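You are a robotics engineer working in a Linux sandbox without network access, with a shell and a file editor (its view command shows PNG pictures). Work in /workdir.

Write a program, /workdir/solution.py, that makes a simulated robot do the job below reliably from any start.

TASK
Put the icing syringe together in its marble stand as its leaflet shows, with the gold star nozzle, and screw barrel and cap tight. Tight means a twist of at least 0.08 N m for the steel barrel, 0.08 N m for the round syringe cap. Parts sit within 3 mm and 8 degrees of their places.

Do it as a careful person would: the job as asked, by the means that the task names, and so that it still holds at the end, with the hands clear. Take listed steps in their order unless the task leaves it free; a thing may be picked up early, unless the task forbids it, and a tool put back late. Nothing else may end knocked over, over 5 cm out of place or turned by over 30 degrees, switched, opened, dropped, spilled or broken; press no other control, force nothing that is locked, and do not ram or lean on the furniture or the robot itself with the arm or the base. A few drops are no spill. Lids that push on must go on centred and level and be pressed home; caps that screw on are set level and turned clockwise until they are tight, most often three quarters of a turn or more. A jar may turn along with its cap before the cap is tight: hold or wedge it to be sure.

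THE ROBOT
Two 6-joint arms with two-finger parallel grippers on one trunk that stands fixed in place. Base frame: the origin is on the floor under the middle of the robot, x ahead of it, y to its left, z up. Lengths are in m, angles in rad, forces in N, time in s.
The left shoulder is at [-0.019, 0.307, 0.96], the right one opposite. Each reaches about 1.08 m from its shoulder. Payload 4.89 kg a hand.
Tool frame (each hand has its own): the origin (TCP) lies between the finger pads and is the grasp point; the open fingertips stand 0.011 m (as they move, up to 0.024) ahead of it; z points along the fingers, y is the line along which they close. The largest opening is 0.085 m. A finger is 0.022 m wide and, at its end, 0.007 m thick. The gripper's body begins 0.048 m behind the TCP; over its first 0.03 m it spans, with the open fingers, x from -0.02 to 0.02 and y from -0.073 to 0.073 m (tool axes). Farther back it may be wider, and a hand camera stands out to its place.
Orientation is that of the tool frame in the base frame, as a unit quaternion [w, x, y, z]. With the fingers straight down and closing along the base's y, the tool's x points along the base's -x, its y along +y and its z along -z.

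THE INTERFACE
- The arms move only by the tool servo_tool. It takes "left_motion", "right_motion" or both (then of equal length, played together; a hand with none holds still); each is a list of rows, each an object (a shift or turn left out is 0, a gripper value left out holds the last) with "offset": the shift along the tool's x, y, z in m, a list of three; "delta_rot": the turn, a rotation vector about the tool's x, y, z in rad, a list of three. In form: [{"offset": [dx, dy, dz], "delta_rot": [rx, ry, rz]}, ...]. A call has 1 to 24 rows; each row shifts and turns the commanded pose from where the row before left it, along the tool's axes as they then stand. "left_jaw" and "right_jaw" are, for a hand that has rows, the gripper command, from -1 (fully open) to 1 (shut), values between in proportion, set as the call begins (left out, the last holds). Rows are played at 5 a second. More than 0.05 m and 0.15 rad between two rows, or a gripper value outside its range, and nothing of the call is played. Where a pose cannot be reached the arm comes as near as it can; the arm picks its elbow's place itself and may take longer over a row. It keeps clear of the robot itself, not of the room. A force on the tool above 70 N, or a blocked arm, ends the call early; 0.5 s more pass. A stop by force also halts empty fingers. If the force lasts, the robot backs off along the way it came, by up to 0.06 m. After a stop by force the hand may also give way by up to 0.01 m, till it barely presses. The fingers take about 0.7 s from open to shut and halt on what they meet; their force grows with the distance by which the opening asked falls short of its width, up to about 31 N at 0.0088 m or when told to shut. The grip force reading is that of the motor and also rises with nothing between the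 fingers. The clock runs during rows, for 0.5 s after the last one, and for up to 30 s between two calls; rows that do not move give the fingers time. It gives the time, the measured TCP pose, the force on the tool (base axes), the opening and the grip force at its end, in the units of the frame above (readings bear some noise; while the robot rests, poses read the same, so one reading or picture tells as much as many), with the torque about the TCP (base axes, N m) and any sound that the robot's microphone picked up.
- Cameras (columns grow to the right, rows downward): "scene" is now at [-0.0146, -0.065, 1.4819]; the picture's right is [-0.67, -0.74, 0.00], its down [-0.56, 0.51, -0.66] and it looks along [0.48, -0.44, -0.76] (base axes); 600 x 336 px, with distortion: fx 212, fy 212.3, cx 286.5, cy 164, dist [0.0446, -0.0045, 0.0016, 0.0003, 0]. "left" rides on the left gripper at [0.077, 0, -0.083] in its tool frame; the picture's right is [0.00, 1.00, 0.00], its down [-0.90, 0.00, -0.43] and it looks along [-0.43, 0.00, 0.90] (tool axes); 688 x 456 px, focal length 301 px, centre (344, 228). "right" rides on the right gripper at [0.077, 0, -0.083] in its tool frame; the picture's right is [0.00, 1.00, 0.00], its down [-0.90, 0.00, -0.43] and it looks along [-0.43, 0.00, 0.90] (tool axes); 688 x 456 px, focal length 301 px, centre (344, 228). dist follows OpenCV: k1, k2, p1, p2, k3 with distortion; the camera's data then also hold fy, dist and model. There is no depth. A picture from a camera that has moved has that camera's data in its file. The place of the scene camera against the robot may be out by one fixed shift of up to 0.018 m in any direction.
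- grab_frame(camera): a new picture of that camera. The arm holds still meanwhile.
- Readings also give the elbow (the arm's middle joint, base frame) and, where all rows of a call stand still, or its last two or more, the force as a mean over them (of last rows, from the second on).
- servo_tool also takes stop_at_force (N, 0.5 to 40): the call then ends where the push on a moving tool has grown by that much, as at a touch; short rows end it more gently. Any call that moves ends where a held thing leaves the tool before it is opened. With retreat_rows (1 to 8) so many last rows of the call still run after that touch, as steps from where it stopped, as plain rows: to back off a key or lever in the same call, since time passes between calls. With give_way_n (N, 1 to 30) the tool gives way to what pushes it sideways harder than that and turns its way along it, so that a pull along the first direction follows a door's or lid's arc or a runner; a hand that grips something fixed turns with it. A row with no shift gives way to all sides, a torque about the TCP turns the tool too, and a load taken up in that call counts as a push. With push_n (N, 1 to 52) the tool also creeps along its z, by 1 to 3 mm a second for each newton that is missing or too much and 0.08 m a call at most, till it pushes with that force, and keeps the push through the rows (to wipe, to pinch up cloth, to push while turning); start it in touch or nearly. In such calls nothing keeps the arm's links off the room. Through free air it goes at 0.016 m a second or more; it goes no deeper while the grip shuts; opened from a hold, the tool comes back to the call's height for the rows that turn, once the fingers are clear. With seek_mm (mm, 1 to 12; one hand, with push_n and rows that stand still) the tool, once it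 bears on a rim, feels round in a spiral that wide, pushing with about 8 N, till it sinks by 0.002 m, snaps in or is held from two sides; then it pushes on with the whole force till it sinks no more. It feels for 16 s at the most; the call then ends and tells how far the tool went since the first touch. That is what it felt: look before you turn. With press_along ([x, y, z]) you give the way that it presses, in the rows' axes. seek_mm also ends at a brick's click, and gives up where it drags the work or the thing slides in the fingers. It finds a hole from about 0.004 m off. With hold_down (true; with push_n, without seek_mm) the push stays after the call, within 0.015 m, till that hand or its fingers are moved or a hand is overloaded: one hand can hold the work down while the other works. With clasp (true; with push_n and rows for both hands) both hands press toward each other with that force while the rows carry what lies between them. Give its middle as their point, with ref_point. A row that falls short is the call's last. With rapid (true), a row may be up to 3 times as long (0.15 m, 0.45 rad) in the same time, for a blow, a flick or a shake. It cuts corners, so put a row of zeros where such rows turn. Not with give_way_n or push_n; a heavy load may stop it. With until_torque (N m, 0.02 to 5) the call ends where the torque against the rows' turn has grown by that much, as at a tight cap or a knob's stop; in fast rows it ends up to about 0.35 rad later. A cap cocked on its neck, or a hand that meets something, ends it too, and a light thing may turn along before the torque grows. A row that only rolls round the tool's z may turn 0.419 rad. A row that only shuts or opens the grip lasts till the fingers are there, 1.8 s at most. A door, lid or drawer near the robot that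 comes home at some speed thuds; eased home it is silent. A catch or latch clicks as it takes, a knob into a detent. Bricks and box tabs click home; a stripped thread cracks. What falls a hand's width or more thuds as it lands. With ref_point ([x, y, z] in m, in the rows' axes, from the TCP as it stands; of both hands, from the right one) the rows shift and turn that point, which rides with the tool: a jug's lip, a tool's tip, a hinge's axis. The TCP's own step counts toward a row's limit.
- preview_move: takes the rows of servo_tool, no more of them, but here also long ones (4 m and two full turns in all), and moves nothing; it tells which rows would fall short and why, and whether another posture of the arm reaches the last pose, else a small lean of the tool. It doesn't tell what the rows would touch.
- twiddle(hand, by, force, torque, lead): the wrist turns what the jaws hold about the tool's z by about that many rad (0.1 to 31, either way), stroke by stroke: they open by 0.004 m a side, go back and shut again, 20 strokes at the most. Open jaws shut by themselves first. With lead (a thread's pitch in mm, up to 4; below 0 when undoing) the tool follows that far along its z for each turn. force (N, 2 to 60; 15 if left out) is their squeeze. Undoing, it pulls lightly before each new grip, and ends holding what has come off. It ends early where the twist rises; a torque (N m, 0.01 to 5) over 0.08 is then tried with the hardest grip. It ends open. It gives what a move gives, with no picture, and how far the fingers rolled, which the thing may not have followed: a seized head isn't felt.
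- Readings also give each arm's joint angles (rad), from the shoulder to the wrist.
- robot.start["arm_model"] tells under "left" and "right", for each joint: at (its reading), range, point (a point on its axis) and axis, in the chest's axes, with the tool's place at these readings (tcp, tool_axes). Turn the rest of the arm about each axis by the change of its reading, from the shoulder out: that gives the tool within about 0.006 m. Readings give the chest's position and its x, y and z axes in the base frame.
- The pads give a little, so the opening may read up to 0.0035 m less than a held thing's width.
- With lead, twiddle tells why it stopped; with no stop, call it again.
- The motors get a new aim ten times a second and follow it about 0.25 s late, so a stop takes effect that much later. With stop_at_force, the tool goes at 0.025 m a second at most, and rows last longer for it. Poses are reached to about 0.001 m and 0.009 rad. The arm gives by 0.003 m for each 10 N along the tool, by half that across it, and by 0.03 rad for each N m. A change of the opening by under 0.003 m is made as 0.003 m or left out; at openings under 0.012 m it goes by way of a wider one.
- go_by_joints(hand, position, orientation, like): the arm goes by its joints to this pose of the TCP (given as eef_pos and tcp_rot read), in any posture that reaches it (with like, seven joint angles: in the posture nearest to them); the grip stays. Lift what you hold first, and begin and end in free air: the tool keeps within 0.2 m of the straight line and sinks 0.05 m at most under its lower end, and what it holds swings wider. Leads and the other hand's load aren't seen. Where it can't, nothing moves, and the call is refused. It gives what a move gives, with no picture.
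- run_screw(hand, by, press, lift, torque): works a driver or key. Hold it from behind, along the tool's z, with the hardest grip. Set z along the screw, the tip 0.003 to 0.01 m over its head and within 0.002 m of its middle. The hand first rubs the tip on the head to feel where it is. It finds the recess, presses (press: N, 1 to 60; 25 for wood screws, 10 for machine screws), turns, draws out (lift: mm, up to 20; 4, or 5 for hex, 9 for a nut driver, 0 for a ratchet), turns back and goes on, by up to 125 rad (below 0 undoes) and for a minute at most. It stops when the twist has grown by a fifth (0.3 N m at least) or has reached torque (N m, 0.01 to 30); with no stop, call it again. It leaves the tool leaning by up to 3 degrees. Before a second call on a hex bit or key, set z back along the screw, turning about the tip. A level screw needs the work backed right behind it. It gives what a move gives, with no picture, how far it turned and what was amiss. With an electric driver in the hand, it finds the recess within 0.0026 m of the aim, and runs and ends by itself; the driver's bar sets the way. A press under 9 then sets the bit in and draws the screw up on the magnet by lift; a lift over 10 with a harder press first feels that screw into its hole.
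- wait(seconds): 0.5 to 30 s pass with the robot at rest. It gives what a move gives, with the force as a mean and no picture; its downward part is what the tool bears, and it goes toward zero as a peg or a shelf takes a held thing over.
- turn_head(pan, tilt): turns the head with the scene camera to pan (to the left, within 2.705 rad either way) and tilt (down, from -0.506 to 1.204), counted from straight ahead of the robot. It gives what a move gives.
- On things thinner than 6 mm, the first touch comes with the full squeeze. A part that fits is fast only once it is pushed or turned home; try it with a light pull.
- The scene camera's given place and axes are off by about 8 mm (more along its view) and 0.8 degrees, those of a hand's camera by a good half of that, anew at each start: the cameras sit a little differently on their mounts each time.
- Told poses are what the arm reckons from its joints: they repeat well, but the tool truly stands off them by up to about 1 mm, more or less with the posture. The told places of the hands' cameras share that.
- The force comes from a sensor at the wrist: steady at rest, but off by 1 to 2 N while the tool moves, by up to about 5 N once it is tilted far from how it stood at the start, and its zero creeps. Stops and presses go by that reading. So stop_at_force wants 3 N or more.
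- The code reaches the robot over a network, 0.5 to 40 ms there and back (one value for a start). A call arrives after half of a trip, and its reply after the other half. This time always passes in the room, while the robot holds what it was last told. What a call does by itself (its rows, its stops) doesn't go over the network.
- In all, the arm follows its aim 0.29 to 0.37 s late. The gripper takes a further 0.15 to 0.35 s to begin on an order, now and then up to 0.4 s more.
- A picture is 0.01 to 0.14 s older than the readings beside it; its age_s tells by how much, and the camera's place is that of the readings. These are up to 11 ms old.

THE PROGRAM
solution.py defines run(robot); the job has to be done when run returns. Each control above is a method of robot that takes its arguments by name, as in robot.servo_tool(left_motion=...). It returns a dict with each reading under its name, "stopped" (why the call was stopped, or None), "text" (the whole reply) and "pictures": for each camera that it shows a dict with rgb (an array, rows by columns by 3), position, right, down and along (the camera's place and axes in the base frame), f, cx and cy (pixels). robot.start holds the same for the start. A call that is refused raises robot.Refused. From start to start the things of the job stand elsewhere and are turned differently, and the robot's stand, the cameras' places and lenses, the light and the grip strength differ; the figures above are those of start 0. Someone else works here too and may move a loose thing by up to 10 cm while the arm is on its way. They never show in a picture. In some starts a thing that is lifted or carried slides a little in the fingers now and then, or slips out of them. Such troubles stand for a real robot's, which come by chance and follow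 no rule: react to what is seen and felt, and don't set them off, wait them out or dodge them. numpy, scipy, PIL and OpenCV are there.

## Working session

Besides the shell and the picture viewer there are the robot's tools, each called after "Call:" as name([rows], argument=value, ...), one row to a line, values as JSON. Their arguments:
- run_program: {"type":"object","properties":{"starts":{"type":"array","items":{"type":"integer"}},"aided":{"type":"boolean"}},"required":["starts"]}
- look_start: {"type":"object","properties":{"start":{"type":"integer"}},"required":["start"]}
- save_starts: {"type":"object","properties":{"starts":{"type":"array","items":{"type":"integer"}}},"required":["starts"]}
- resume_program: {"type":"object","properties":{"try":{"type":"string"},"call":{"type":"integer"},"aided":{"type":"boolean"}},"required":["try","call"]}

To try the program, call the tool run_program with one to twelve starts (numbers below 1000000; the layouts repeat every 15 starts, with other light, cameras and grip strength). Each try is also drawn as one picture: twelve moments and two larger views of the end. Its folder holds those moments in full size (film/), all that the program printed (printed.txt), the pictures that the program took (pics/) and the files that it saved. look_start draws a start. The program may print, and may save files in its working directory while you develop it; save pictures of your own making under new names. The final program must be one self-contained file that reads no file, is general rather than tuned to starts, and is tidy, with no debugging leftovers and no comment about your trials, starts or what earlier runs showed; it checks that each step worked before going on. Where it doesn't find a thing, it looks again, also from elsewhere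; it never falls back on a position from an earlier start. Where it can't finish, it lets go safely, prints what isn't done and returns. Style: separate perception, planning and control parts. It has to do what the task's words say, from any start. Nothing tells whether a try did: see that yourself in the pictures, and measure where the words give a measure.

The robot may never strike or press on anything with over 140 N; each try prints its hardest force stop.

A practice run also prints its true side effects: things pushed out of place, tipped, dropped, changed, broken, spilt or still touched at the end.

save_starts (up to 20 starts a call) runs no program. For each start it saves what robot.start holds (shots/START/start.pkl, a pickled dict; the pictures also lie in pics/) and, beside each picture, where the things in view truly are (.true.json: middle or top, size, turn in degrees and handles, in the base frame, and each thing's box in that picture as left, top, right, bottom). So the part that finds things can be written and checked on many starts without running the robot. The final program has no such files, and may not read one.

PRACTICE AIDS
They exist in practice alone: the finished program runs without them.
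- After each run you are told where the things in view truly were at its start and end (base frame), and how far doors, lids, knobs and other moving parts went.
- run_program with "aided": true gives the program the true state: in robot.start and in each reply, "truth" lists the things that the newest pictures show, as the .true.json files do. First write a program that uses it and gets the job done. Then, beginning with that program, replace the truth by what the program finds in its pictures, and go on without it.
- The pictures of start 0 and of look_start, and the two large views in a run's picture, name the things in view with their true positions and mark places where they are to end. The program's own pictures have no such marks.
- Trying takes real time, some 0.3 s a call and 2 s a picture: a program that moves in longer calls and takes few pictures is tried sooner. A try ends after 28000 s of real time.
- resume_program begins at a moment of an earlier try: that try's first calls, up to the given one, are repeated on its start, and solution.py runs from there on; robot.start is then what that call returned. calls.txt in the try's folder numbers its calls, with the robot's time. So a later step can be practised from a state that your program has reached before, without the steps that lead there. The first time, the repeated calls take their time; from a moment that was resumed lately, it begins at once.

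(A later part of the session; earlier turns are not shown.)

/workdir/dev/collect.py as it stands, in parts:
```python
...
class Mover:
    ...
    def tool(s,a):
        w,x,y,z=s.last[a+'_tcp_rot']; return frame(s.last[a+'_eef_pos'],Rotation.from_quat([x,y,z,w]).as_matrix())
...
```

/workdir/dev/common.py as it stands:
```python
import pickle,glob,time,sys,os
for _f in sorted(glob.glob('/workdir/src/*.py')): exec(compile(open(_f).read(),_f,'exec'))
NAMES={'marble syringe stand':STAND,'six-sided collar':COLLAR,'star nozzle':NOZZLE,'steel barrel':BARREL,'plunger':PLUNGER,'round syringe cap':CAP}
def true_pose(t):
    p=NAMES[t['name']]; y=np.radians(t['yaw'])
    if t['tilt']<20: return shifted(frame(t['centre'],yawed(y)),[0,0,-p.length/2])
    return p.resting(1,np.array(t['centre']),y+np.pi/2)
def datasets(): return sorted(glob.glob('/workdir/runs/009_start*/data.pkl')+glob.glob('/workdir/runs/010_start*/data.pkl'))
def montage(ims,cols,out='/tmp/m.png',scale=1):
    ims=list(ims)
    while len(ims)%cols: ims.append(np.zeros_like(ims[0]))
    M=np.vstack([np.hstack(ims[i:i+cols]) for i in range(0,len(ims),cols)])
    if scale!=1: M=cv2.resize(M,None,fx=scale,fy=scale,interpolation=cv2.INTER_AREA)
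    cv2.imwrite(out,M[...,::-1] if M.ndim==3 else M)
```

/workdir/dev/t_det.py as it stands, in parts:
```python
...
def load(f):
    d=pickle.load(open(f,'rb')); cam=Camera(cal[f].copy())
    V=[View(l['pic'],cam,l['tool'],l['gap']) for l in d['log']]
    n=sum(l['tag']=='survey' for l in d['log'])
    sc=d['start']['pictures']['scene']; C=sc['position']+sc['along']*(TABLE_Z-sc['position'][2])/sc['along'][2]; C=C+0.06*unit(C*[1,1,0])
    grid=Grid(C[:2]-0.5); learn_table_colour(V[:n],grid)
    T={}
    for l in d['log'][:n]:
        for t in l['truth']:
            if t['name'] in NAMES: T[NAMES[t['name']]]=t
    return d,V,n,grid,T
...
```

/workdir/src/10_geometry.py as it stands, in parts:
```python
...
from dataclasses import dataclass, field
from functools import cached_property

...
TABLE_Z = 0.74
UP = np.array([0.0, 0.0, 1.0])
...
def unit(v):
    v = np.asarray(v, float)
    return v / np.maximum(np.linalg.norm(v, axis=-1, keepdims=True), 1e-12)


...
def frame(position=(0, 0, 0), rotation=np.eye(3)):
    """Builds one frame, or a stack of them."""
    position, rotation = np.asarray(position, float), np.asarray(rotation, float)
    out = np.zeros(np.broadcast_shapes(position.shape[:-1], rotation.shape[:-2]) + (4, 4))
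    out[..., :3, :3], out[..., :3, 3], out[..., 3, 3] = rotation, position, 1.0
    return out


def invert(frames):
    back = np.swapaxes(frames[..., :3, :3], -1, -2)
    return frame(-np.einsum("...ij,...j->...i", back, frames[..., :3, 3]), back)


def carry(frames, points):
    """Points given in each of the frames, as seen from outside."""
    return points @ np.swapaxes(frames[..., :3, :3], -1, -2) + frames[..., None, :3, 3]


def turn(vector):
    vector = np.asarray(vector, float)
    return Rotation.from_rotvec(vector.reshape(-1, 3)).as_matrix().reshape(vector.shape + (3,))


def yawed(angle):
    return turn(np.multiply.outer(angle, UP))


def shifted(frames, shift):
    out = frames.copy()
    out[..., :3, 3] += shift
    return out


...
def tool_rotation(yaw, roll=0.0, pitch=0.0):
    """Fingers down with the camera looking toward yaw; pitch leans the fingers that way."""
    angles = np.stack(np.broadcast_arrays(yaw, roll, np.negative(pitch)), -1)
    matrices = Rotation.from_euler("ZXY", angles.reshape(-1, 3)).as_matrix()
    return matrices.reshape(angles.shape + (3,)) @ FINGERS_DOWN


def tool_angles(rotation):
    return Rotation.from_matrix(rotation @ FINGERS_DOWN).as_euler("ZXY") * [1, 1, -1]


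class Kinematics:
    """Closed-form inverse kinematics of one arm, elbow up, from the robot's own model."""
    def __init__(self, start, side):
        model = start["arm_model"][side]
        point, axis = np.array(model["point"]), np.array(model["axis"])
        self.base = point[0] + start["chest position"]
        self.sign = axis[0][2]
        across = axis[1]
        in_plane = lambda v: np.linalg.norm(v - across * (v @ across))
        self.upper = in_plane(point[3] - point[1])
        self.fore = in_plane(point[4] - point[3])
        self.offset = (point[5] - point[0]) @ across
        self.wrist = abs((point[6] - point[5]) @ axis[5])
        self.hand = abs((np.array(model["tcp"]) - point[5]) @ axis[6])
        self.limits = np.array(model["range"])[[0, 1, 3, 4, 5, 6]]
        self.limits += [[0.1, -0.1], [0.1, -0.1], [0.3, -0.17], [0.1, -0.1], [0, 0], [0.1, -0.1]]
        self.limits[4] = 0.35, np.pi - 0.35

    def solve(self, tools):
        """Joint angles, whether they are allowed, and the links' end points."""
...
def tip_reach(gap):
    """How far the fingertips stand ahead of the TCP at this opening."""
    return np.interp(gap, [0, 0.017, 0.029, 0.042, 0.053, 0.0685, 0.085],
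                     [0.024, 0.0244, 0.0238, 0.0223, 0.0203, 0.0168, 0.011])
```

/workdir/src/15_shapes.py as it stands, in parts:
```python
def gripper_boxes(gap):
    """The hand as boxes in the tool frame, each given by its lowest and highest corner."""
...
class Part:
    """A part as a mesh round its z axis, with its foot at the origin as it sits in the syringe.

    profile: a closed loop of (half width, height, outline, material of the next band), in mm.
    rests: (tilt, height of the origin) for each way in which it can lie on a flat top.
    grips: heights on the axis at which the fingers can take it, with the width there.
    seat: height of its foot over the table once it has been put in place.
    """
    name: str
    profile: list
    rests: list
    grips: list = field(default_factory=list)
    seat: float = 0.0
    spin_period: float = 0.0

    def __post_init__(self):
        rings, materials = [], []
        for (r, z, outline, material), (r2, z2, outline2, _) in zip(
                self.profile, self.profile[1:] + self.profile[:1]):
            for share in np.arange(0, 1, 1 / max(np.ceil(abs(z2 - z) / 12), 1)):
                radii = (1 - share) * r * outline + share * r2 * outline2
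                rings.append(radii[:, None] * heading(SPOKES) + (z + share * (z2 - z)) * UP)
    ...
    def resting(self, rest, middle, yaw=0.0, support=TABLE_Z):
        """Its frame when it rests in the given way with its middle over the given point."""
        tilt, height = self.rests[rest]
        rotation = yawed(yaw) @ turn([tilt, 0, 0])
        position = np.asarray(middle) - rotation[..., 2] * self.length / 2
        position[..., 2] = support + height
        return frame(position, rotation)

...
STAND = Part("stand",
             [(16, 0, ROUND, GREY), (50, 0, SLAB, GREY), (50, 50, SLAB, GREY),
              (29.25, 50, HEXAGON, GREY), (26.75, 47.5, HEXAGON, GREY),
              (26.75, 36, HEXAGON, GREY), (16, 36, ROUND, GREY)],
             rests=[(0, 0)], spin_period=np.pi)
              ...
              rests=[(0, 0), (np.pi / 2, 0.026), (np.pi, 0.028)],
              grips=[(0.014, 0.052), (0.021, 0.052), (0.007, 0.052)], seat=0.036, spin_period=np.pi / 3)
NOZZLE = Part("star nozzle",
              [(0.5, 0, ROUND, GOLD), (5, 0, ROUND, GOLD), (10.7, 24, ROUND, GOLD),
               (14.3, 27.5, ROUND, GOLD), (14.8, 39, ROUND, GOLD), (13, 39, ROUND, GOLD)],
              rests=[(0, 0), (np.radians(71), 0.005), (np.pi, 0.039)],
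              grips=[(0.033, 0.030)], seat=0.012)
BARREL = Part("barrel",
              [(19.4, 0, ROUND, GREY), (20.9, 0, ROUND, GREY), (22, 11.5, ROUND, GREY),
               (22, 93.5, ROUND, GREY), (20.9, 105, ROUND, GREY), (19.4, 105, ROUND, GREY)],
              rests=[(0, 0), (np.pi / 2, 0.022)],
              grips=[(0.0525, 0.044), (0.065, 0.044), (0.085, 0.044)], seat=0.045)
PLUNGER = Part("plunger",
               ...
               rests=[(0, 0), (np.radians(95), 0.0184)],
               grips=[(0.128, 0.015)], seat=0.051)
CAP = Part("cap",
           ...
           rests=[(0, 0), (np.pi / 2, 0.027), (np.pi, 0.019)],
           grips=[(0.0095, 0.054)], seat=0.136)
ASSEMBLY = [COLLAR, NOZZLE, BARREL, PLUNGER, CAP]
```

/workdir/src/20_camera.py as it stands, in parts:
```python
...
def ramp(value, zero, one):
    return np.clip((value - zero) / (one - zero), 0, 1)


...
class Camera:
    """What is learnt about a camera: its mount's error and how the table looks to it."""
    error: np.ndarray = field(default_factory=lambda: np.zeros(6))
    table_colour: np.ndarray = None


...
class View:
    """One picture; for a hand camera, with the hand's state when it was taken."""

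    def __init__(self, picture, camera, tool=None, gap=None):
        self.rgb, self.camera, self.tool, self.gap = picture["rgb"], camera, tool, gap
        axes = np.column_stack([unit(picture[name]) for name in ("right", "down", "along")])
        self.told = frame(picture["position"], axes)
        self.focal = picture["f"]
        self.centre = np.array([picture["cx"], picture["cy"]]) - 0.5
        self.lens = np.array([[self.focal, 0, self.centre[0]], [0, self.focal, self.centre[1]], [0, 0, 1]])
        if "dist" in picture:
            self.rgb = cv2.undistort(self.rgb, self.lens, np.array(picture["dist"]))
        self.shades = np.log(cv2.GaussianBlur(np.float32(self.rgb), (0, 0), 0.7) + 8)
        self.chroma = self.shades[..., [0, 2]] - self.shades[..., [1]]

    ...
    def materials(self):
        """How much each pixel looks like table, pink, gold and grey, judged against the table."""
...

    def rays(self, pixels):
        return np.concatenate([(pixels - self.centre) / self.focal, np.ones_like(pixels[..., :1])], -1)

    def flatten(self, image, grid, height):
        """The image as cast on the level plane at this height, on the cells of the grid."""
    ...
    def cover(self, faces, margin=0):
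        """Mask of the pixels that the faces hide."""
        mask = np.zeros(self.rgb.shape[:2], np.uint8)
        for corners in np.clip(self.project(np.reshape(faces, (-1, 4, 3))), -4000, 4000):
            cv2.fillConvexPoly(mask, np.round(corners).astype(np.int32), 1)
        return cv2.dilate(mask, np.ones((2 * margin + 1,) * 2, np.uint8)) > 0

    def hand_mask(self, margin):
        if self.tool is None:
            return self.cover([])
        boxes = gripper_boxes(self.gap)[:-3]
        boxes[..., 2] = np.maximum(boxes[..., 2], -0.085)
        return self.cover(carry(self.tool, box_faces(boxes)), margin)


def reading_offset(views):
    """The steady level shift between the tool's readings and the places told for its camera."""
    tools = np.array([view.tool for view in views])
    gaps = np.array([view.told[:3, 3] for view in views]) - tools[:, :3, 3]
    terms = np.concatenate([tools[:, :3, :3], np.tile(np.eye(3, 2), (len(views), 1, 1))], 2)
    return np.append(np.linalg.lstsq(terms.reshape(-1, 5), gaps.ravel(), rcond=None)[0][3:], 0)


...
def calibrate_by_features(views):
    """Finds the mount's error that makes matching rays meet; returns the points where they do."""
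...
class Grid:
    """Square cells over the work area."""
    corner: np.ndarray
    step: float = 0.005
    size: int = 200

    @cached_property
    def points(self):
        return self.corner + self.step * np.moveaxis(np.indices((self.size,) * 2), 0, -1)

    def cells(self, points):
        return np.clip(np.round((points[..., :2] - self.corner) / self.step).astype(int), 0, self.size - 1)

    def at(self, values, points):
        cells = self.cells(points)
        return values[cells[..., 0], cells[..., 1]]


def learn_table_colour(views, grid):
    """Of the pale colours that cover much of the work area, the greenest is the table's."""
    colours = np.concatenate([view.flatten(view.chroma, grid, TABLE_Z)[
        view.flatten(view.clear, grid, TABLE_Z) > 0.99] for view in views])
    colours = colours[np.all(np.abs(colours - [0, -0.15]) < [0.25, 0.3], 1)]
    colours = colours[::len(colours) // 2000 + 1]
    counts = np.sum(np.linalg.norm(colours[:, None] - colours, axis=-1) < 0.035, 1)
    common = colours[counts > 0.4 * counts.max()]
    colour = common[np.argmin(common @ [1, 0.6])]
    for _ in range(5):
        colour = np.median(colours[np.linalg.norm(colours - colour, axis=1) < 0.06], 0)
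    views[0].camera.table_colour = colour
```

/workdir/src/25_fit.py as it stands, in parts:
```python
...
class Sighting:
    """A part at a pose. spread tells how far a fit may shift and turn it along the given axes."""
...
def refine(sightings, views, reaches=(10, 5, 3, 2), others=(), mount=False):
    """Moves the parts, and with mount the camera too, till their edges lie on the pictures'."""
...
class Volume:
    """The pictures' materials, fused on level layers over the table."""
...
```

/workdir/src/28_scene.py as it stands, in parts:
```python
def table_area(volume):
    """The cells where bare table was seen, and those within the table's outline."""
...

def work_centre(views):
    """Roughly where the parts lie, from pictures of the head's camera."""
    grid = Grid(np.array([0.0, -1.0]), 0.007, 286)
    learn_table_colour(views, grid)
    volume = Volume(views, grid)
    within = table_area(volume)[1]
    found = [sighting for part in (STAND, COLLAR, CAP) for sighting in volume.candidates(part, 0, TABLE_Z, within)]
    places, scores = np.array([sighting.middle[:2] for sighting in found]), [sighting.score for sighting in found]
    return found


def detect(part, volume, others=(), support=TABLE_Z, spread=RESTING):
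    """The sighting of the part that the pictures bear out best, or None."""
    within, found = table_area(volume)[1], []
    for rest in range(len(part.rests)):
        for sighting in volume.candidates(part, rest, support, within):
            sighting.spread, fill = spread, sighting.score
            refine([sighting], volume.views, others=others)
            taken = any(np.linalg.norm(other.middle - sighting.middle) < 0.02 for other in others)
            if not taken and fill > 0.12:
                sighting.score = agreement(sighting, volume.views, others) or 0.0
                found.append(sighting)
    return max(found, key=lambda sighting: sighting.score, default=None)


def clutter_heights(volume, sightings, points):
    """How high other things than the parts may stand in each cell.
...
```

```bash
cd /workdir && python3 - <<'E'
s=open('/workdir/src/20_camera.py').read()
a=s.index('def learn_table_colour')
s=s[:a]+'''def learn_table_colour(views, centre):
    """The commonest pale colour round this point of the table is the table's own."""
    grid = Grid.around(centre, 0.5, 0.01)
    colours = np.concatenate([view.flatten(view.chroma, grid, TABLE_Z)[
        view.flatten(view.clear, grid, TABLE_Z) > 0.99] for view in views])
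    colours = colours[np.all(np.abs(colours - [0, -0.15]) < [0.25, 0.3], 1)]
    colours = colours[::len(colours) // 2000 + 1]
    counts = np.sum(np.linalg.norm(colours[:, None] - colours, axis=-1) < 0.04, 1)
    common = colours[counts > 0.5 * counts.max()]
    colour = common[np.argmin(common @ [1, 0.6])]
    for _ in range(5):
        colour = np.median(colours[np.linalg.norm(colours - colour, axis=1) < 0.06], 0)
    views[0].camera.table_colour = colour
'''
s=s.replace('''    step: float = 0.005
    size: int = 200
''','''    step: float
    size: int

    @classmethod
    def around(cls, centre, width, step):
        return cls(np.asarray(centre[:2]) - width / 2, step, round(width / step))
''')
s=s.replace('''    def rays(self''','''    def gaze(self):
        """The point of the table's plane in the middle of the picture."""
        along, eye = self.told[:3, 2], self.told[:3, 3]
        return eye + along * (TABLE_Z - eye[2]) / along[2]

    def rays(self''')
open('/workdir/src/20_camera.py','w').write(s)
s=open('/workdir/src/28_scene.py').read()
a=s.index('def work_centre'); b=s.index('def detect(')
s=s[:a]+'''def pink_places(view):
    """Where a picture shows pink things of the collar's and the cap's size on the bare table."""
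    grid = Grid.around([0.7, 0], 2.0, 0.005)
    flat = view.flatten(view.materials, grid, TABLE_Z + 0.015)
    pink = ndimage.binary_opening(ndimage.binary_fill_holes(flat[..., PINK] > 0.5), iterations=2)
    labels, count = ndimage.label(pink)
    places = []
    for label in range(1, count + 1):
        blob = labels == label
        ring = ndimage.binary_dilation(blob, iterations=6) & ~ndimage.binary_dilation(blob, iterations=3)
        if 0.0012 < blob.sum() * grid.step ** 2 < 0.007 and flat[ring, TABLE].mean() > 0.45:
            places.append(grid.points[blob].mean(0))
    return places


'''+s[b:]
open('/workdir/src/28_scene.py','w').write(s)
s=open('/workdir/dev/t_det.py').read()
s=s.replace("grid=Grid(C[:2]-0.5); learn_table_colour(V[:n],grid)","grid=Grid.around(C,1,.005); learn_table_colour(V[:n],C)")
open('/workdir/dev/t_det.py','w').write(s)
E
cat > dev/t_head.py <<'E'
exec(open('dev/common.py').read())
D=[(f[22:-9],pickle.load(open(f,'rb'))) for f in datasets()]
for nm,d in D:
    st=d['start']; T={}
    for l in d['log'][:8]:
        for t in l['truth']:
            if t['name'] in NAMES: T[NAMES[t['name']]]=t
    v=View(st['pictures']['scene'],Camera()); learn_table_colour([v],v.gaze()); F=pink_places(v); out=[]
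    for s in F:
        near=min(T,key=lambda p:np.linalg.norm(s-T[p]['centre'][:2])); e=np.linalg.norm(s-T[near]['centre'][:2])
        out.append(near.name[:3] if e<.04 else '-')
    P=np.array([t['centre'] for t in T.values()])[:,:2]; c=np.mean(F,0); mid=(P.max(0)+P.min(0))/2
    print(nm,v.camera.table_colour.round(2),out,'spread',np.linalg.norm(P-c,axis=1).max().round(2),'mid-c',(mid-c).round(2),'mid-gaze',(mid-v.gaze()[:2]).round(2),'radR',np.linalg.norm(P-[.06,-.42],axis=1).round(2),'radL',np.linalg.norm(P-[.06,.42],axis=1).max().round(2))
E
python3 dev/t_head.py
```

```text
t1 [ 0.02 -0.15] ['cap', 'col'] spread 0.34 mid-c [0.05 0.12] mid-gaze [0.03 0.06] radR [0.87 0.66 0.87 0.75 0.62 0.64] radL 1.01
t3 [ 0.12 -0.29] ['cap', 'col'] spread 0.28 mid-c [0.13 0.05] mid-gaze [-0.03  0.02] radR [0.6  0.47 0.46 0.75 0.72 0.49] radL 1.27
t15 [-0.1   0.04] [] spread nan mid-c [nan nan] mid-gaze [-0.04  0.35] radR [0.55 0.51 0.4  0.68 0.45 0.68] radL 1.26
t17 [ 0.03 -0.19] ['cap', 'col'] spread 0.36 mid-c [0.17 0.03] mid-gaze [-0.03  0.04] radR [0.76 0.7  0.92 0.93 0.86 0.6 ] radL 0.93
t19 [-0.04 -0.07] ['col', 'cap', '-'] spread 0.28 mid-c [-0.1   0.13] mid-gaze [-0.01 -0.02] radR [0.86 0.74 0.92 0.96 0.63 0.87] radL 0.97
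t20 [-0.   -0.14] ['col'] spread 0.43 mid-c [ 0.16 -0.15] mid-gaze [0.12 0.06] radR [0.51 0.37 0.48 0.71 0.39 0.51] radL 1.27
t21 [ 0.01 -0.19] ['cap', 'col', '-'] spread 0.23 mid-c [0.01 0.06] mid-gaze [-0.01  0.04] radR [0.85 0.71 0.88 0.88 0.7  0.63] radL 1.03
t22 [ 0.01 -0.14] ['col', 'cap', '-'] spread 0.29 mid-c [-0.04  0.11] mid-gaze [-0.02 -0.05] radR [0.82 0.69 0.76 0.91 0.96 0.77] radL 0.98
t23 [ 0.01 -0.12] ['col', 'cap'] spread 0.18 mid-c [-0.01  0.02] mid-gaze [-0.01  0.02] radR [0.79 0.7  0.84 0.96 0.69 0.91] radL 0.99
t24 [-0.02 -0.14] ['cap', 'col', '-'] spread 0.25 mid-c [-0.07  0.05] mid-gaze [-0.   -0.11] radR [0.86 0.63 0.8  0.76 0.7  0.61] radL 1.03
t25 [ 0.01 -0.12] ['col', 'cap'] spread 0.2 mid-c [-0.02 -0.03] mid-gaze [0.09 0.05] radR [0.82 0.61 0.65 0.69 0.71 0.87] radL 1.0
t26 [ 0.06 -0.19] ['col', 'cap'] spread 0.21 mid-c [ 0.02 -0.05] mid-gaze [0.01 0.03] radR [0.78 0.66 0.65 0.92 0.82 0.91] radL 1.01
t27 [ 0.05 -0.19] ['cap', 'col'] spread 0.21 mid-c [-0.    0.04] mid-gaze [-0.05  0.03] radR [0.58 0.58 0.46 0.67 0.42 0.51] radL 1.25
t29 [-0.02 -0.15] ['col', 'cap', '-'] spread 0.3 mid-c [0.01 0.09] mid-gaze [ 0.05 -0.01] radR [0.85 0.68 0.68 0.68 0.97 0.72] radL 1.03
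numpy/_core/fromnumeric.py:3860: RuntimeWarning: Mean of empty slice.
  return _methods._mean(a, axis=axis, dtype=dtype,
numpy/_core/_methods.py:144: RuntimeWarning: invalid value encountered in scalar divide
  ret = ret.dtype.type(ret / rcount)
```

```bash
cd /workdir && cat > /tmp/a.py <<'E'
exec(open('dev/common.py').read())
ims=[]
pal=np.array([[0,120,0],[255,80,200],[255,220,0],[200,200,255]])
for f in('15','20'):
    d=pickle.load(open('/workdir/runs/010_start%s/data.pkl'%f,'rb'))
    v=View(d['start']['pictures']['scene'],Camera()); learn_table_colour([v],v.gaze())
    ims+=[v.rgb,np.uint8(np.clip(v.materials@pal,0,255))]
montage(ims,2)
E
python3 /tmp/a.py
```

```text
(no output)
```

View /tmp/m.png

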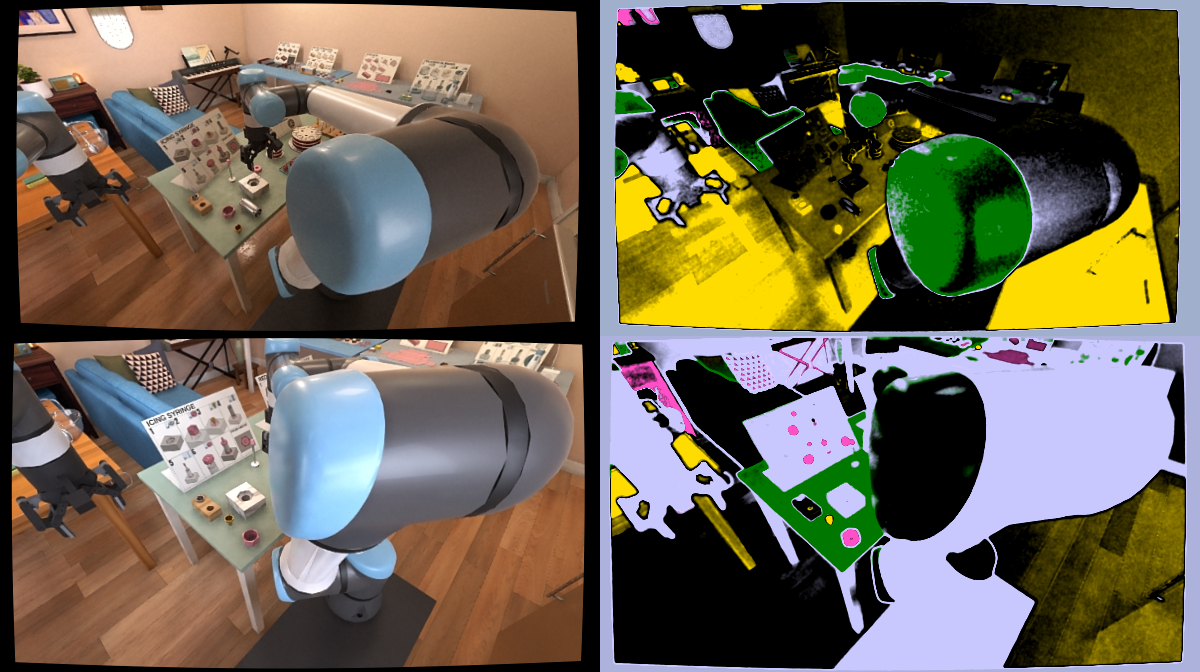

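```bash
cd /workdir
python3 - <<'E'
import pickle,numpy as np
st=pickle.load(open('/workdir/shots/0/start.pkl','rb'))
print(st['arm_model']['right']['range'],st['arm_model']['left']['range'])
s=open('/workdir/src/20_camera.py').read()
s=s.replace('''    """One picture; for a hand camera, with the hand's state when it was taken."""

    def __init__(self, picture, camera, tool=None, gap=None):''','''    """One picture of a hand camera, with the hand's state when it was taken."""

    def __init__(self, picture, camera, tool, gap):''')
s=s.replace('''        if "dist" in picture:
            self.rgb = cv2.undistort(self.rgb, self.lens, np.array(picture["dist"]))
''','').replace('''        if self.tool is None:
            return self.cover([])
''','').replace('"""What is learnt about a camera:','"""What is learnt about a hand camera:')
open('/workdir/src/20_camera.py','w').write(s)

s=open('/workdir/src/15_shapes.py').read()
s=s.replace('''    grips: heights on the axis at which the fingers can take it, with the width there.
    seat: height of its foot over the table once it has been put in place.
''','''    grips: (height on the axis, how far the fingertips reach past it), the best one first.
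    width: what the fingers span when they hold it.
    seat: height of its foot over the table once it has been set in place.
    fall: how far it may be left to slide into its seat.
    thread: how far it sinks from there as it is screwed tight.
''').replace('''    seat: float = 0.0
''','''    width: float = 0.0
    seat: float = 0.0
    fall: float = 0.0
    thread: float = 0.0
''')
s=s.replace("grips=[(0.014, 0.052), (0.021, 0.052), (0.007, 0.052)], seat=0.036, spin_period=np.pi / 3)","grips=[(0.02, 0.006), (0.014, 0.008), (0.008, 0.006)], width=0.052,\n              seat=0.036, fall=0.007, spin_period=np.pi / 3)")
s=s.replace("grips=[(0.033, 0.030)], seat=0.012)","grips=[(0.033, 0.007), (0.033, 0.004)], width=0.0295, seat=0.012, fall=0.036)")
s=s.replace("grips=[(0.0525, 0.044), (0.065, 0.044), (0.085, 0.044)], seat=0.045)","grips=[(0.055, 0.013), (0.068, 0.013), (0.088, 0.018)], width=0.044,\n              seat=0.045, thread=0.0047)")
s=s.replace("grips=[(0.128, 0.015)], seat=0.051)","grips=[(0.128, 0.014), (0.127, 0.005)], width=0.0155, seat=0.051)")
s=s.replace("grips=[(0.0095, 0.054)], seat=0.136)","grips=[(0.01, 0.007), (0.012, 0.004)], width=0.053, seat=0.136, thread=0.0045)")
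open('/workdir/src/15_shapes.py','w').write(s)
E
cat > src/40_planning.py <<'E'


# ======================================================================================
# PLANNING: free space, paths, viewpoints and grasps
# ======================================================================================

APPROACH = 0.07
SPARE_GAP = 0.016
LEANS = np.radians(np.arange(-180, 180, 15))


def backed(tools, distance):
    return shifted(tools, -distance * tools[..., :3, 2])


@lru_cache
def hand_points(gap):
    """Points on the hand, with the room that each needs beside it and under it."""
    rows = []
    for number, (low, high) in enumerate(gripper_boxes(gap)):
        pad = number in (0, 1, 4, 5)
        counts = np.ceil((high - low) / (0.0115 if pad else 0.02)).astype(int)
        lattice = np.indices(counts + 1).reshape(3, -1).T
        lattice = lattice[np.any((lattice == 0) | (lattice == counts), 1)]
        room = (0.001, 0.0015) if pad else (0.005, 0.006)
        rows.append(np.column_stack([low + (high - low) * lattice / counts, np.tile(room, (len(lattice), 1))]))
    return np.concatenate(rows)


def load_points(part, in_hand):
    points = carry(in_hand, part.faces[::3, 0])
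    return np.column_stack([points, np.full((len(points), 2), 0.003)])


class Terrain:
    """What stands on the table, as a height for each cell."""
    LAYER = 0.004

    def __init__(self, grid, clutter, sightings):
        self.grid = Grid(grid.corner, grid.step / 2, grid.size * 2)
        self.heights = np.float32(grid.at(clutter, self.grid.points))
        for sighting in sightings:
            faces = carry(sighting.pose, sighting.part.faces)
            drawn = np.zeros_like(self.heights)
            for face in faces[np.argsort(faces[..., 2].max(1))]:
                cv2.fillConvexPoly(drawn, np.int32(self.grid.cells(face)[:, ::-1]), face[:, 2].max())
            self.heights = np.maximum(self.heights, drawn)
        levels = np.arange(TABLE_Z + self.LAYER, self.heights.max() + 2 * self.LAYER, self.LAYER)
        self.distances = self.grid.step * np.minimum(
            [cv2.distanceTransform(np.uint8(self.heights < level), cv2.DIST_L2, 5) - 0.5 for level in levels], 100)

    def room(self, points, beside, under):
        """How much nearer things could be to each point, sideways; negative where they touch."""
        i, j = np.moveaxis(self.grid.cells(points), -1, 0)
        lowest = points[..., 2] - under
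        layers = np.clip(((lowest - TABLE_Z) / self.LAYER).astype(int), 0, len(self.distances) - 1)
        return np.where(lowest < self.heights[i, j], -1, self.distances[layers, i, j] - beside)

    def clearance(self, kinematics, tools, points):
        """The least room round the arm and the given points of the hand, at each tool frame."""
        joints, allowed, links = kinematics.solve(tools)
        chain = np.concatenate([links, backed(tools, 0.18)[:, None, :3, 3]], 1)
        arm = np.concatenate([chain[:, :-1] + share * np.diff(chain, axis=1) for share in (0.25, 0.5, 0.75, 1)], 1)
        allowed &= np.linalg.norm((chain[:, 1:] - kinematics.base)[..., :2], axis=-1).min(1) > 0.24
        least = np.where(allowed, self.room(arm, 0.06, 0.06).min(1), -1)
        free = least >= 0
        least[free] = np.minimum(least[free], self.room(carry(tools[free], points[:, :3]), *points[:, 3:].T).min(1))
        return least


def routes(kinematics, terrain, start, goal, points, air):
    """Free ways between two tool frames, as lists of corners; the lowest ways come first."""
    def is_free(corners, drop, room):
        path = kinematics.path(corners)
        smooth = np.abs(np.diff(kinematics.solve(path)[0], axis=0)).max() < 0.35
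        return smooth and terrain.clearance(kinematics, path[1:], points + [0, 0, 0, 0, drop]).min() >= room

    def raised(tool, level, inward):
        return shifted(tool, max(level - tool[2, 3], 0) * UP + inward * unit((kinematics.base - tool[:3, 3]) * [1, 1, 0]))

    def upright(tool):
        return frame(tool[:3, 3], tool_rotation(tool_angles(tool[:3, :3])[0]))

    for caution in (1, 0.4):
        for rise, inward, level_hand in itertools.product(
                (0, 0.015, 0.03, 0.05, 0.075, 0.1, 0.13, 0.17, 0.22, 0.28), (0, 0.06, 0.13, -0.08), (False, True)):
            first, last = (raised(tool, min(start[2, 3], goal[2, 3]) + rise, inward) for tool in (start, goal))
            middle = [first, upright(first), upright(last), last] if level_hand else [first, last]
            if is_free(middle, caution * air, caution * 0.015) and is_free([start, *middle, goal], 0, 0):
                yield [*middle, goal]


def awkwardness(kinematics, tools):
    """A cost for leaning hands, a stretched arm and a wrist near its limits."""
    joints = kinematics.solve(tools)[0]
    lean = np.arccos(np.clip(-tools[..., 2, 2], -1, 1))
    return (0.5 * lean + 0.5 * lean ** 2 + 2 * np.abs(tools[..., 2, 1]) + ramp(joints[..., 2], 0.65, 0.3)
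            + ramp(np.abs(joints[..., 4] - np.pi / 2), 0.8, 1.2) + 0.03 * (joints[..., 5] - joints[..., 0]) ** 2)


def viewpoints(kinematics, terrain, mount, gap, target, directions, distances):
    """Free tool frames from which the camera sees the target well, the handiest first."""
    directions = unit(np.reshape(directions, (-1, 3)))
    rolls = np.radians(np.arange(0, 360, 20))
    direction, distance, roll = (axis.ravel() for axis in np.meshgrid(np.arange(len(directions)), distances, rolls))
    along = -directions[direction]
    right = unit(np.cross(along, [1, 0, 0.01]))
    aimed = np.stack([right, np.cross(along, right), along], -1) @ yawed(roll) @ turn([-0.15, 0, 0])
    tools = frame(target - distance[:, None] * along, aimed) @ invert(mount)
    sight = target - np.linspace(0.03, 0.15, 13)[:, None] * along[:, None]
    room = terrain.clearance(kinematics, tools, hand_points(gap) + [0, 0, 0, 0, 0.02])
    good = (room > 0.015) & (terrain.room(sight, 0.012, 0).min(1) > 0)
    cost = awkwardness(kinematics, tools) + 10 * distance + 0.1 * direction
    return tools[good][np.argsort(cost[good])]


@lru_cache
def grasp_frames(part):
    """Tool frames in the part's frame by grip, lean and spin, and which grips and leans fit the hand."""
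    spins = np.arange(0, 2 * np.pi - 0.01, part.spin_period or np.radians(15))
    rotations = tool_rotation(spins, 0.0, LEANS[:, None])
    frames = np.array([backed(frame(height * UP, rotations), tip_reach(part.width) - depth)
                       for height, depth in part.grips])
    boxes = np.delete(gripper_boxes(part.width), [0, 1, 2, 4, 5, 6], 0)
    points = carry(invert(frames[:, :, 0]), part.faces[:, 0])[..., None, :]
    return frames, ~np.any(np.all((points > boxes[:, 0] - 0.003) & (points < boxes[:, 1] + 0.003), -1), (-1, -2))


def grasp_options(arms, terrain, part, pose, fall=0.0, rise=0.03):
    """Costs and tool frames, by arm, grip, lean and spin, for taking or leaving the part at a pose.

    The part may be held up to fall above the pose, and must be free to go straight up by rise.
    """
    frames, fits = grasp_frames(part)
    tools = pose @ frames
    shut, opened = hand_points(part.width), hand_points(part.width + SPARE_GAP)
    tips = carry(tools, shut[shut[:, 2] > 0.01, :3])
    lift = np.maximum(terrain.grid.at(terrain.heights, tips) + 0.002 - tips[..., 2], 0).max(-1)
    possible = fits[..., None] & (tools[..., 2, 2] < 0.01) & (lift <= fall + 0.0004)
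    tools = shifted(tools, lift[..., None] * UP)
    costs = np.full((len(arms), *possible.shape), np.inf)
    for cost, arm in zip(costs, arms):
        room = np.where(possible, np.inf, -1)
        for moved, points in ((tools, opened), (backed(tools, APPROACH), opened), (shifted(tools, rise * UP), shut),
                              (backed(tools, APPROACH / 2), opened)):
            free = room > 0.001
            room[free] = np.minimum(room[free], terrain.clearance(arm.kinematics, moved[free], points))
        free = room > 0.001
        cost[free] = (awkwardness(arm.kinematics, tools[free]) + 1.5 * ramp(room[free], 0.02, 0) ** 2
                      + 30 * lift[free] + 0.3 * np.nonzero(free)[0] + arm.reluctance)
    return costs, tools


@dataclass
class Transfer:
    """One carry: the arm, the tool's frames at both ends, and where the part is to be left."""
    arm: object
    take: np.ndarray
    leave: np.ndarray
    target: np.ndarray
    final: bool


def spare_poses(terrain, bare, part, around):
    """Ways to lay the part down on free table, for a change of grip."""
    grid, poses, taken = terrain.grid, [], []
    room = np.minimum(terrain.distances[1], grid.step * ndimage.distance_transform_edt(bare))
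    merit = np.minimum(room, 0.09) - 0.15 * np.linalg.norm(grid.points - around[:2], axis=-1)
    for _ in range(3):
        taken.append(grid.points[np.unravel_index(merit.argmax(), merit.shape)])
        merit[np.linalg.norm(grid.points - taken[-1], axis=-1) < 0.1] = -1
    for spot, (rest, (tilt, _)) in itertools.product(taken, enumerate(part.rests)):
        for yaw in np.arange(0, 2 * np.pi, np.pi / 4) if tilt % np.pi else [0.0]:
            pose = part.resting(rest, [*spot, 0], yaw)
            steady = part is not NOZZLE or rest != 0
            if steady and grid.at(room, carry(pose, part.centres)).min() > 0.02:
                poses.append(pose)
    return poses


def transfers(arms, terrain, bare, part, source, seat, rise):
    """First carries that bring the part nearer to its seat, the best first.

    If no one grip suits both ends, the part is laid down on the way, twice at the most.
    """
    def ranked(ends, final):
        totals = np.array([take_costs[..., None] + (costs + onward[..., None])[..., None, :]
                           for _, costs, _, onward in ends])
        for end, arm, grip, lean, first, last in zip(*np.unravel_index(np.argsort(totals, None)[:400], totals.shape)):
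            if np.isfinite(totals[end, arm, grip, lean, first, last]):
                pose, _, tools, _ = ends[end]
                yield Transfer(arms[arm], take_tools[grip, lean, first], tools[grip, lean, last], pose, final)

    take_costs, take_tools = grasp_options(arms, terrain, part, source)
    seat_costs, seat_tools = grasp_options(arms, terrain, part, seat, part.fall, rise)
    onward = seat_costs.min(-1)
    yield from ranked([(seat, seat_costs, seat_tools, np.zeros_like(onward))], True)
    around = (part.middle(seat) + arms[0].kinematics.base * 0.4) / 1.4
    stops = [(pose, *grasp_options(arms, terrain, part, pose)) for pose in spare_poses(terrain, bare, part, around)]
    for _ in range(2 if stops else 0):
        values = [np.min(costs.min(-1) + onward) for _, costs, _ in stops]
        yield from ranked([(*stop, np.full_like(onward, value)) for stop, value in zip(stops, values)], False)
        onward = np.min([costs.min(-1) + value for (_, costs, _), value in zip(stops, values)], 0)
E
sed -i 's/from functools import cached_property/from functools import cached_property, lru_cache/' src/10_geometry.py
cat > dev/t_plan.py <<'E'
__name__='x'
exec(open('dev/t_det.py').read())
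from types import SimpleNamespace as NS
for f in datasets()[int(sys.argv[1]):int(sys.argv[2])]:
    if '15' in f: continue
    d,V,n,grid,T=load(f); V[0].camera.error=np.zeros(6); pts=calibrate_by_features(V[:n])
    vol=Volume(V[:n],grid); S={p:Sighting(p,true_pose(t)) for p,t in T.items()}; refine(list(S.values()),V[:n],(5,3,2),mount=True)
    H=clutter_heights(vol,list(S.values()),pts); bare=table_area(vol)[0]
    arms=[NS(kinematics=Kinematics(d['start'],a),reluctance=r,side=a) for a,r in(('right',0),('left',1.5))]
    out=[]; t0=time.time()
    for p in ASSEMBLY:
        ter=Terrain(grid,H,[s for q,s in S.items() if q is not p]); seat=S[STAND].pose@frame(p.seat*UP); b=grid.at(bare,ter.grid.points)
        entry=max(s.pose[2,3]+q.length for q,s in S.items() if q is STAND or q in ASSEMBLY[:ASSEMBLY.index(p)]); rise=entry+.012-seat[2,3]
        for flip in ((0,1) if p is BARREL else (0,)):
            src=S[p].pose@(frame([0,0,p.length],turn([0,np.pi,0])) if flip else np.eye(4)); res='NONE'
            for k,t in enumerate(transfers(arms,ter,b,p,src,seat,rise)):
                ih=invert(t.take)@src; hov=shifted(t.leave,(t.target[2,3]+rise-(t.leave@ih)[2,3])*UP if t.final else .03*UP)
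                r=next(routes(t.arm.kinematics,ter,shifted(t.take,.015*UP),hov,np.vstack([hand_points(p.width),load_points(p,ih)]),.012),None)
                if r is not None:
                    a=lambda T:'%d/%d'%tuple(np.degrees(tool_angles(T[:3,:3])[1:]).round())
                    res='%s%s#%d %s>%s z%.2f'%(t.arm.side[0],'' if t.final else ' STAGE',k,a(t.take),a(t.leave),max(c[2,3] for c in r)); break
                if k>30: res='NOROUTE'; break
            out.append(p.name[-3:]+' '+res)
        S[p]=Sighting(p,shifted(seat,-p.thread*UP))
    print(f[22:-9],'%.0fs'%(time.time()-t0),*out,sep=' | ')
E
time python3 dev/t_plan.py 0 14
```

```text
[[-2.96706, 2.96706], [-1.65806, 1.95477], [0.0, 0.0], [0.03491, 2.86234], [-1.15192, 4.76475], [-2.96706, 2.96706], [-3.05433, 3.05433]] [[-2.96706, 2.96706], [-1.65806, 1.95477], [0.0, 0.0], [0.03491, 2.86234], [-1.15192, 4.76475], [-2.96706, 2.96706], [-3.05433, 3.05433]]
t1 | 1s | lar r#0 0/0>0/0 z0.84 | zle r#0 0/0>0/0 z0.87 | rel r#0 0/30>0/-60 z0.88 | rel r#0 0/-30>0/60 z0.88 | ger r#0 0/15>0/15 z1.04 | cap r#0 0/0>0/0 z0.97
t3 | 1s | lar r#0 0/0>0/0 z0.84 | zle r#0 0/0>0/0 z0.87 | rel r STAGE#0 0/15>0/15 z0.86 | rel r#0 0/15>0/-75 z0.89 | ger r#0 0/0>0/0 z1.04 | cap r#0 0/0>0/0 z0.97
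t17 | 2s | lar r#0 0/0>0/0 z0.84 | zle r#0 0/15>0/15 z0.88 | rel r STAGE#0 0/0>0/0 z0.80 | rel r#0 0/30>0/-60 z0.88 | ger r#0 0/15>0/15 z1.04 | cap r#0 0/0>0/0 z0.97
t19 | 1s | lar r#0 0/0>0/0 z0.86 | zle r#0 0/15>0/15 z0.87 | rel r#0 0/-30>0/60 z0.88 | rel r#0 0/-30>0/60 z0.88 | ger r#0 0/30>0/30 z1.06 | cap r#0 0/0>0/0 z0.97
t20 | 1s | lar r#0 0/0>0/0 z0.84 | zle r#0 0/0>0/0 z0.87 | rel r#0 0/-30>0/60 z0.88 | rel r#0 0/0>0/-90 z0.88 | ger r#0 0/0>0/0 z1.04 | cap r#0 0/0>0/0 z0.97
t21 | 1s | lar r#0 0/0>0/0 z0.84 | zle r#0 0/0>0/0 z0.87 | rel r#0 0/-30>0/60 z0.88 | rel r#0 0/30>0/-60 z0.88 | ger r#0 0/15>0/15 z1.04 | cap r#0 0/0>0/0 z0.97
t22 | 1s | lar r#0 0/0>0/0 z0.84 | zle r#0 0/0>0/0 z0.87 | rel l#0 0/-30>0/60 z0.88 | rel r STAGE#0 15/0>0/0 z0.84 | ger r#0 0/15>0/15 z1.04 | cap r#0 0/0>0/0 z0.97
t23 | 1s | lar r#0 0/0>0/0 z0.84 | zle r#0 0/0>0/0 z0.87 | rel r#0 0/-15>0/75 z0.87 | rel r#0 0/-30>0/60 z0.88 | ger r#0 0/30>0/30 z1.03 | cap r#0 0/15>0/15 z0.97
t24 | 1s | lar r#0 0/0>0/0 z0.84 | zle r#0 0/-15>0/-15 z0.88 | rel r#0 0/-30>0/60 z0.88 | rel r#0 0/-15>0/75 z0.89 | ger r#0 0/15>0/15 z1.04 | cap r#0 0/0>0/0 z0.97
t25 | 1s | lar r#0 0/0>0/0 z0.84 | zle r#0 0/0>0/0 z0.87 | rel r#0 0/-30>0/60 z0.88 | rel r#0 0/-30>0/60 z0.88 | ger r#0 0/0>0/0 z1.04 | cap r#0 0/0>0/0 z0.97
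t26 | 1s | lar r#0 0/0>0/0 z0.84 | zle r#0 0/0>0/0 z0.87 | rel r#0 0/-15>0/75 z0.87 | rel r#0 0/30>0/-60 z0.88 | ger r#0 0/15>0/15 z1.06 | cap r#0 0/15>0/15 z0.97
t27 | 1s | lar r#0 0/0>0/0 z0.84 | zle r#0 0/0>0/0 z0.87 | rel r#0 0/-30>0/60 z0.88 | rel r#0 0/-15>0/75 z0.89 | ger r#0 0/0>0/0 z1.04 | cap r#0 0/0>0/0 z0.97
t29 | 2s | lar r#0 0/15>0/15 z0.89 | zle r#0 0/0>0/0 z0.87 | rel r STAGE#0 15/0>0/0 z0.80 | rel r STAGE#0 -15/0>0/0 z0.80 | ger r#0 0/15>0/15 z1.04 | cap r#0 0/0>0/0 z0.97
real	0m39.679s
user	0m47.992s
sys	0m1.392s
```

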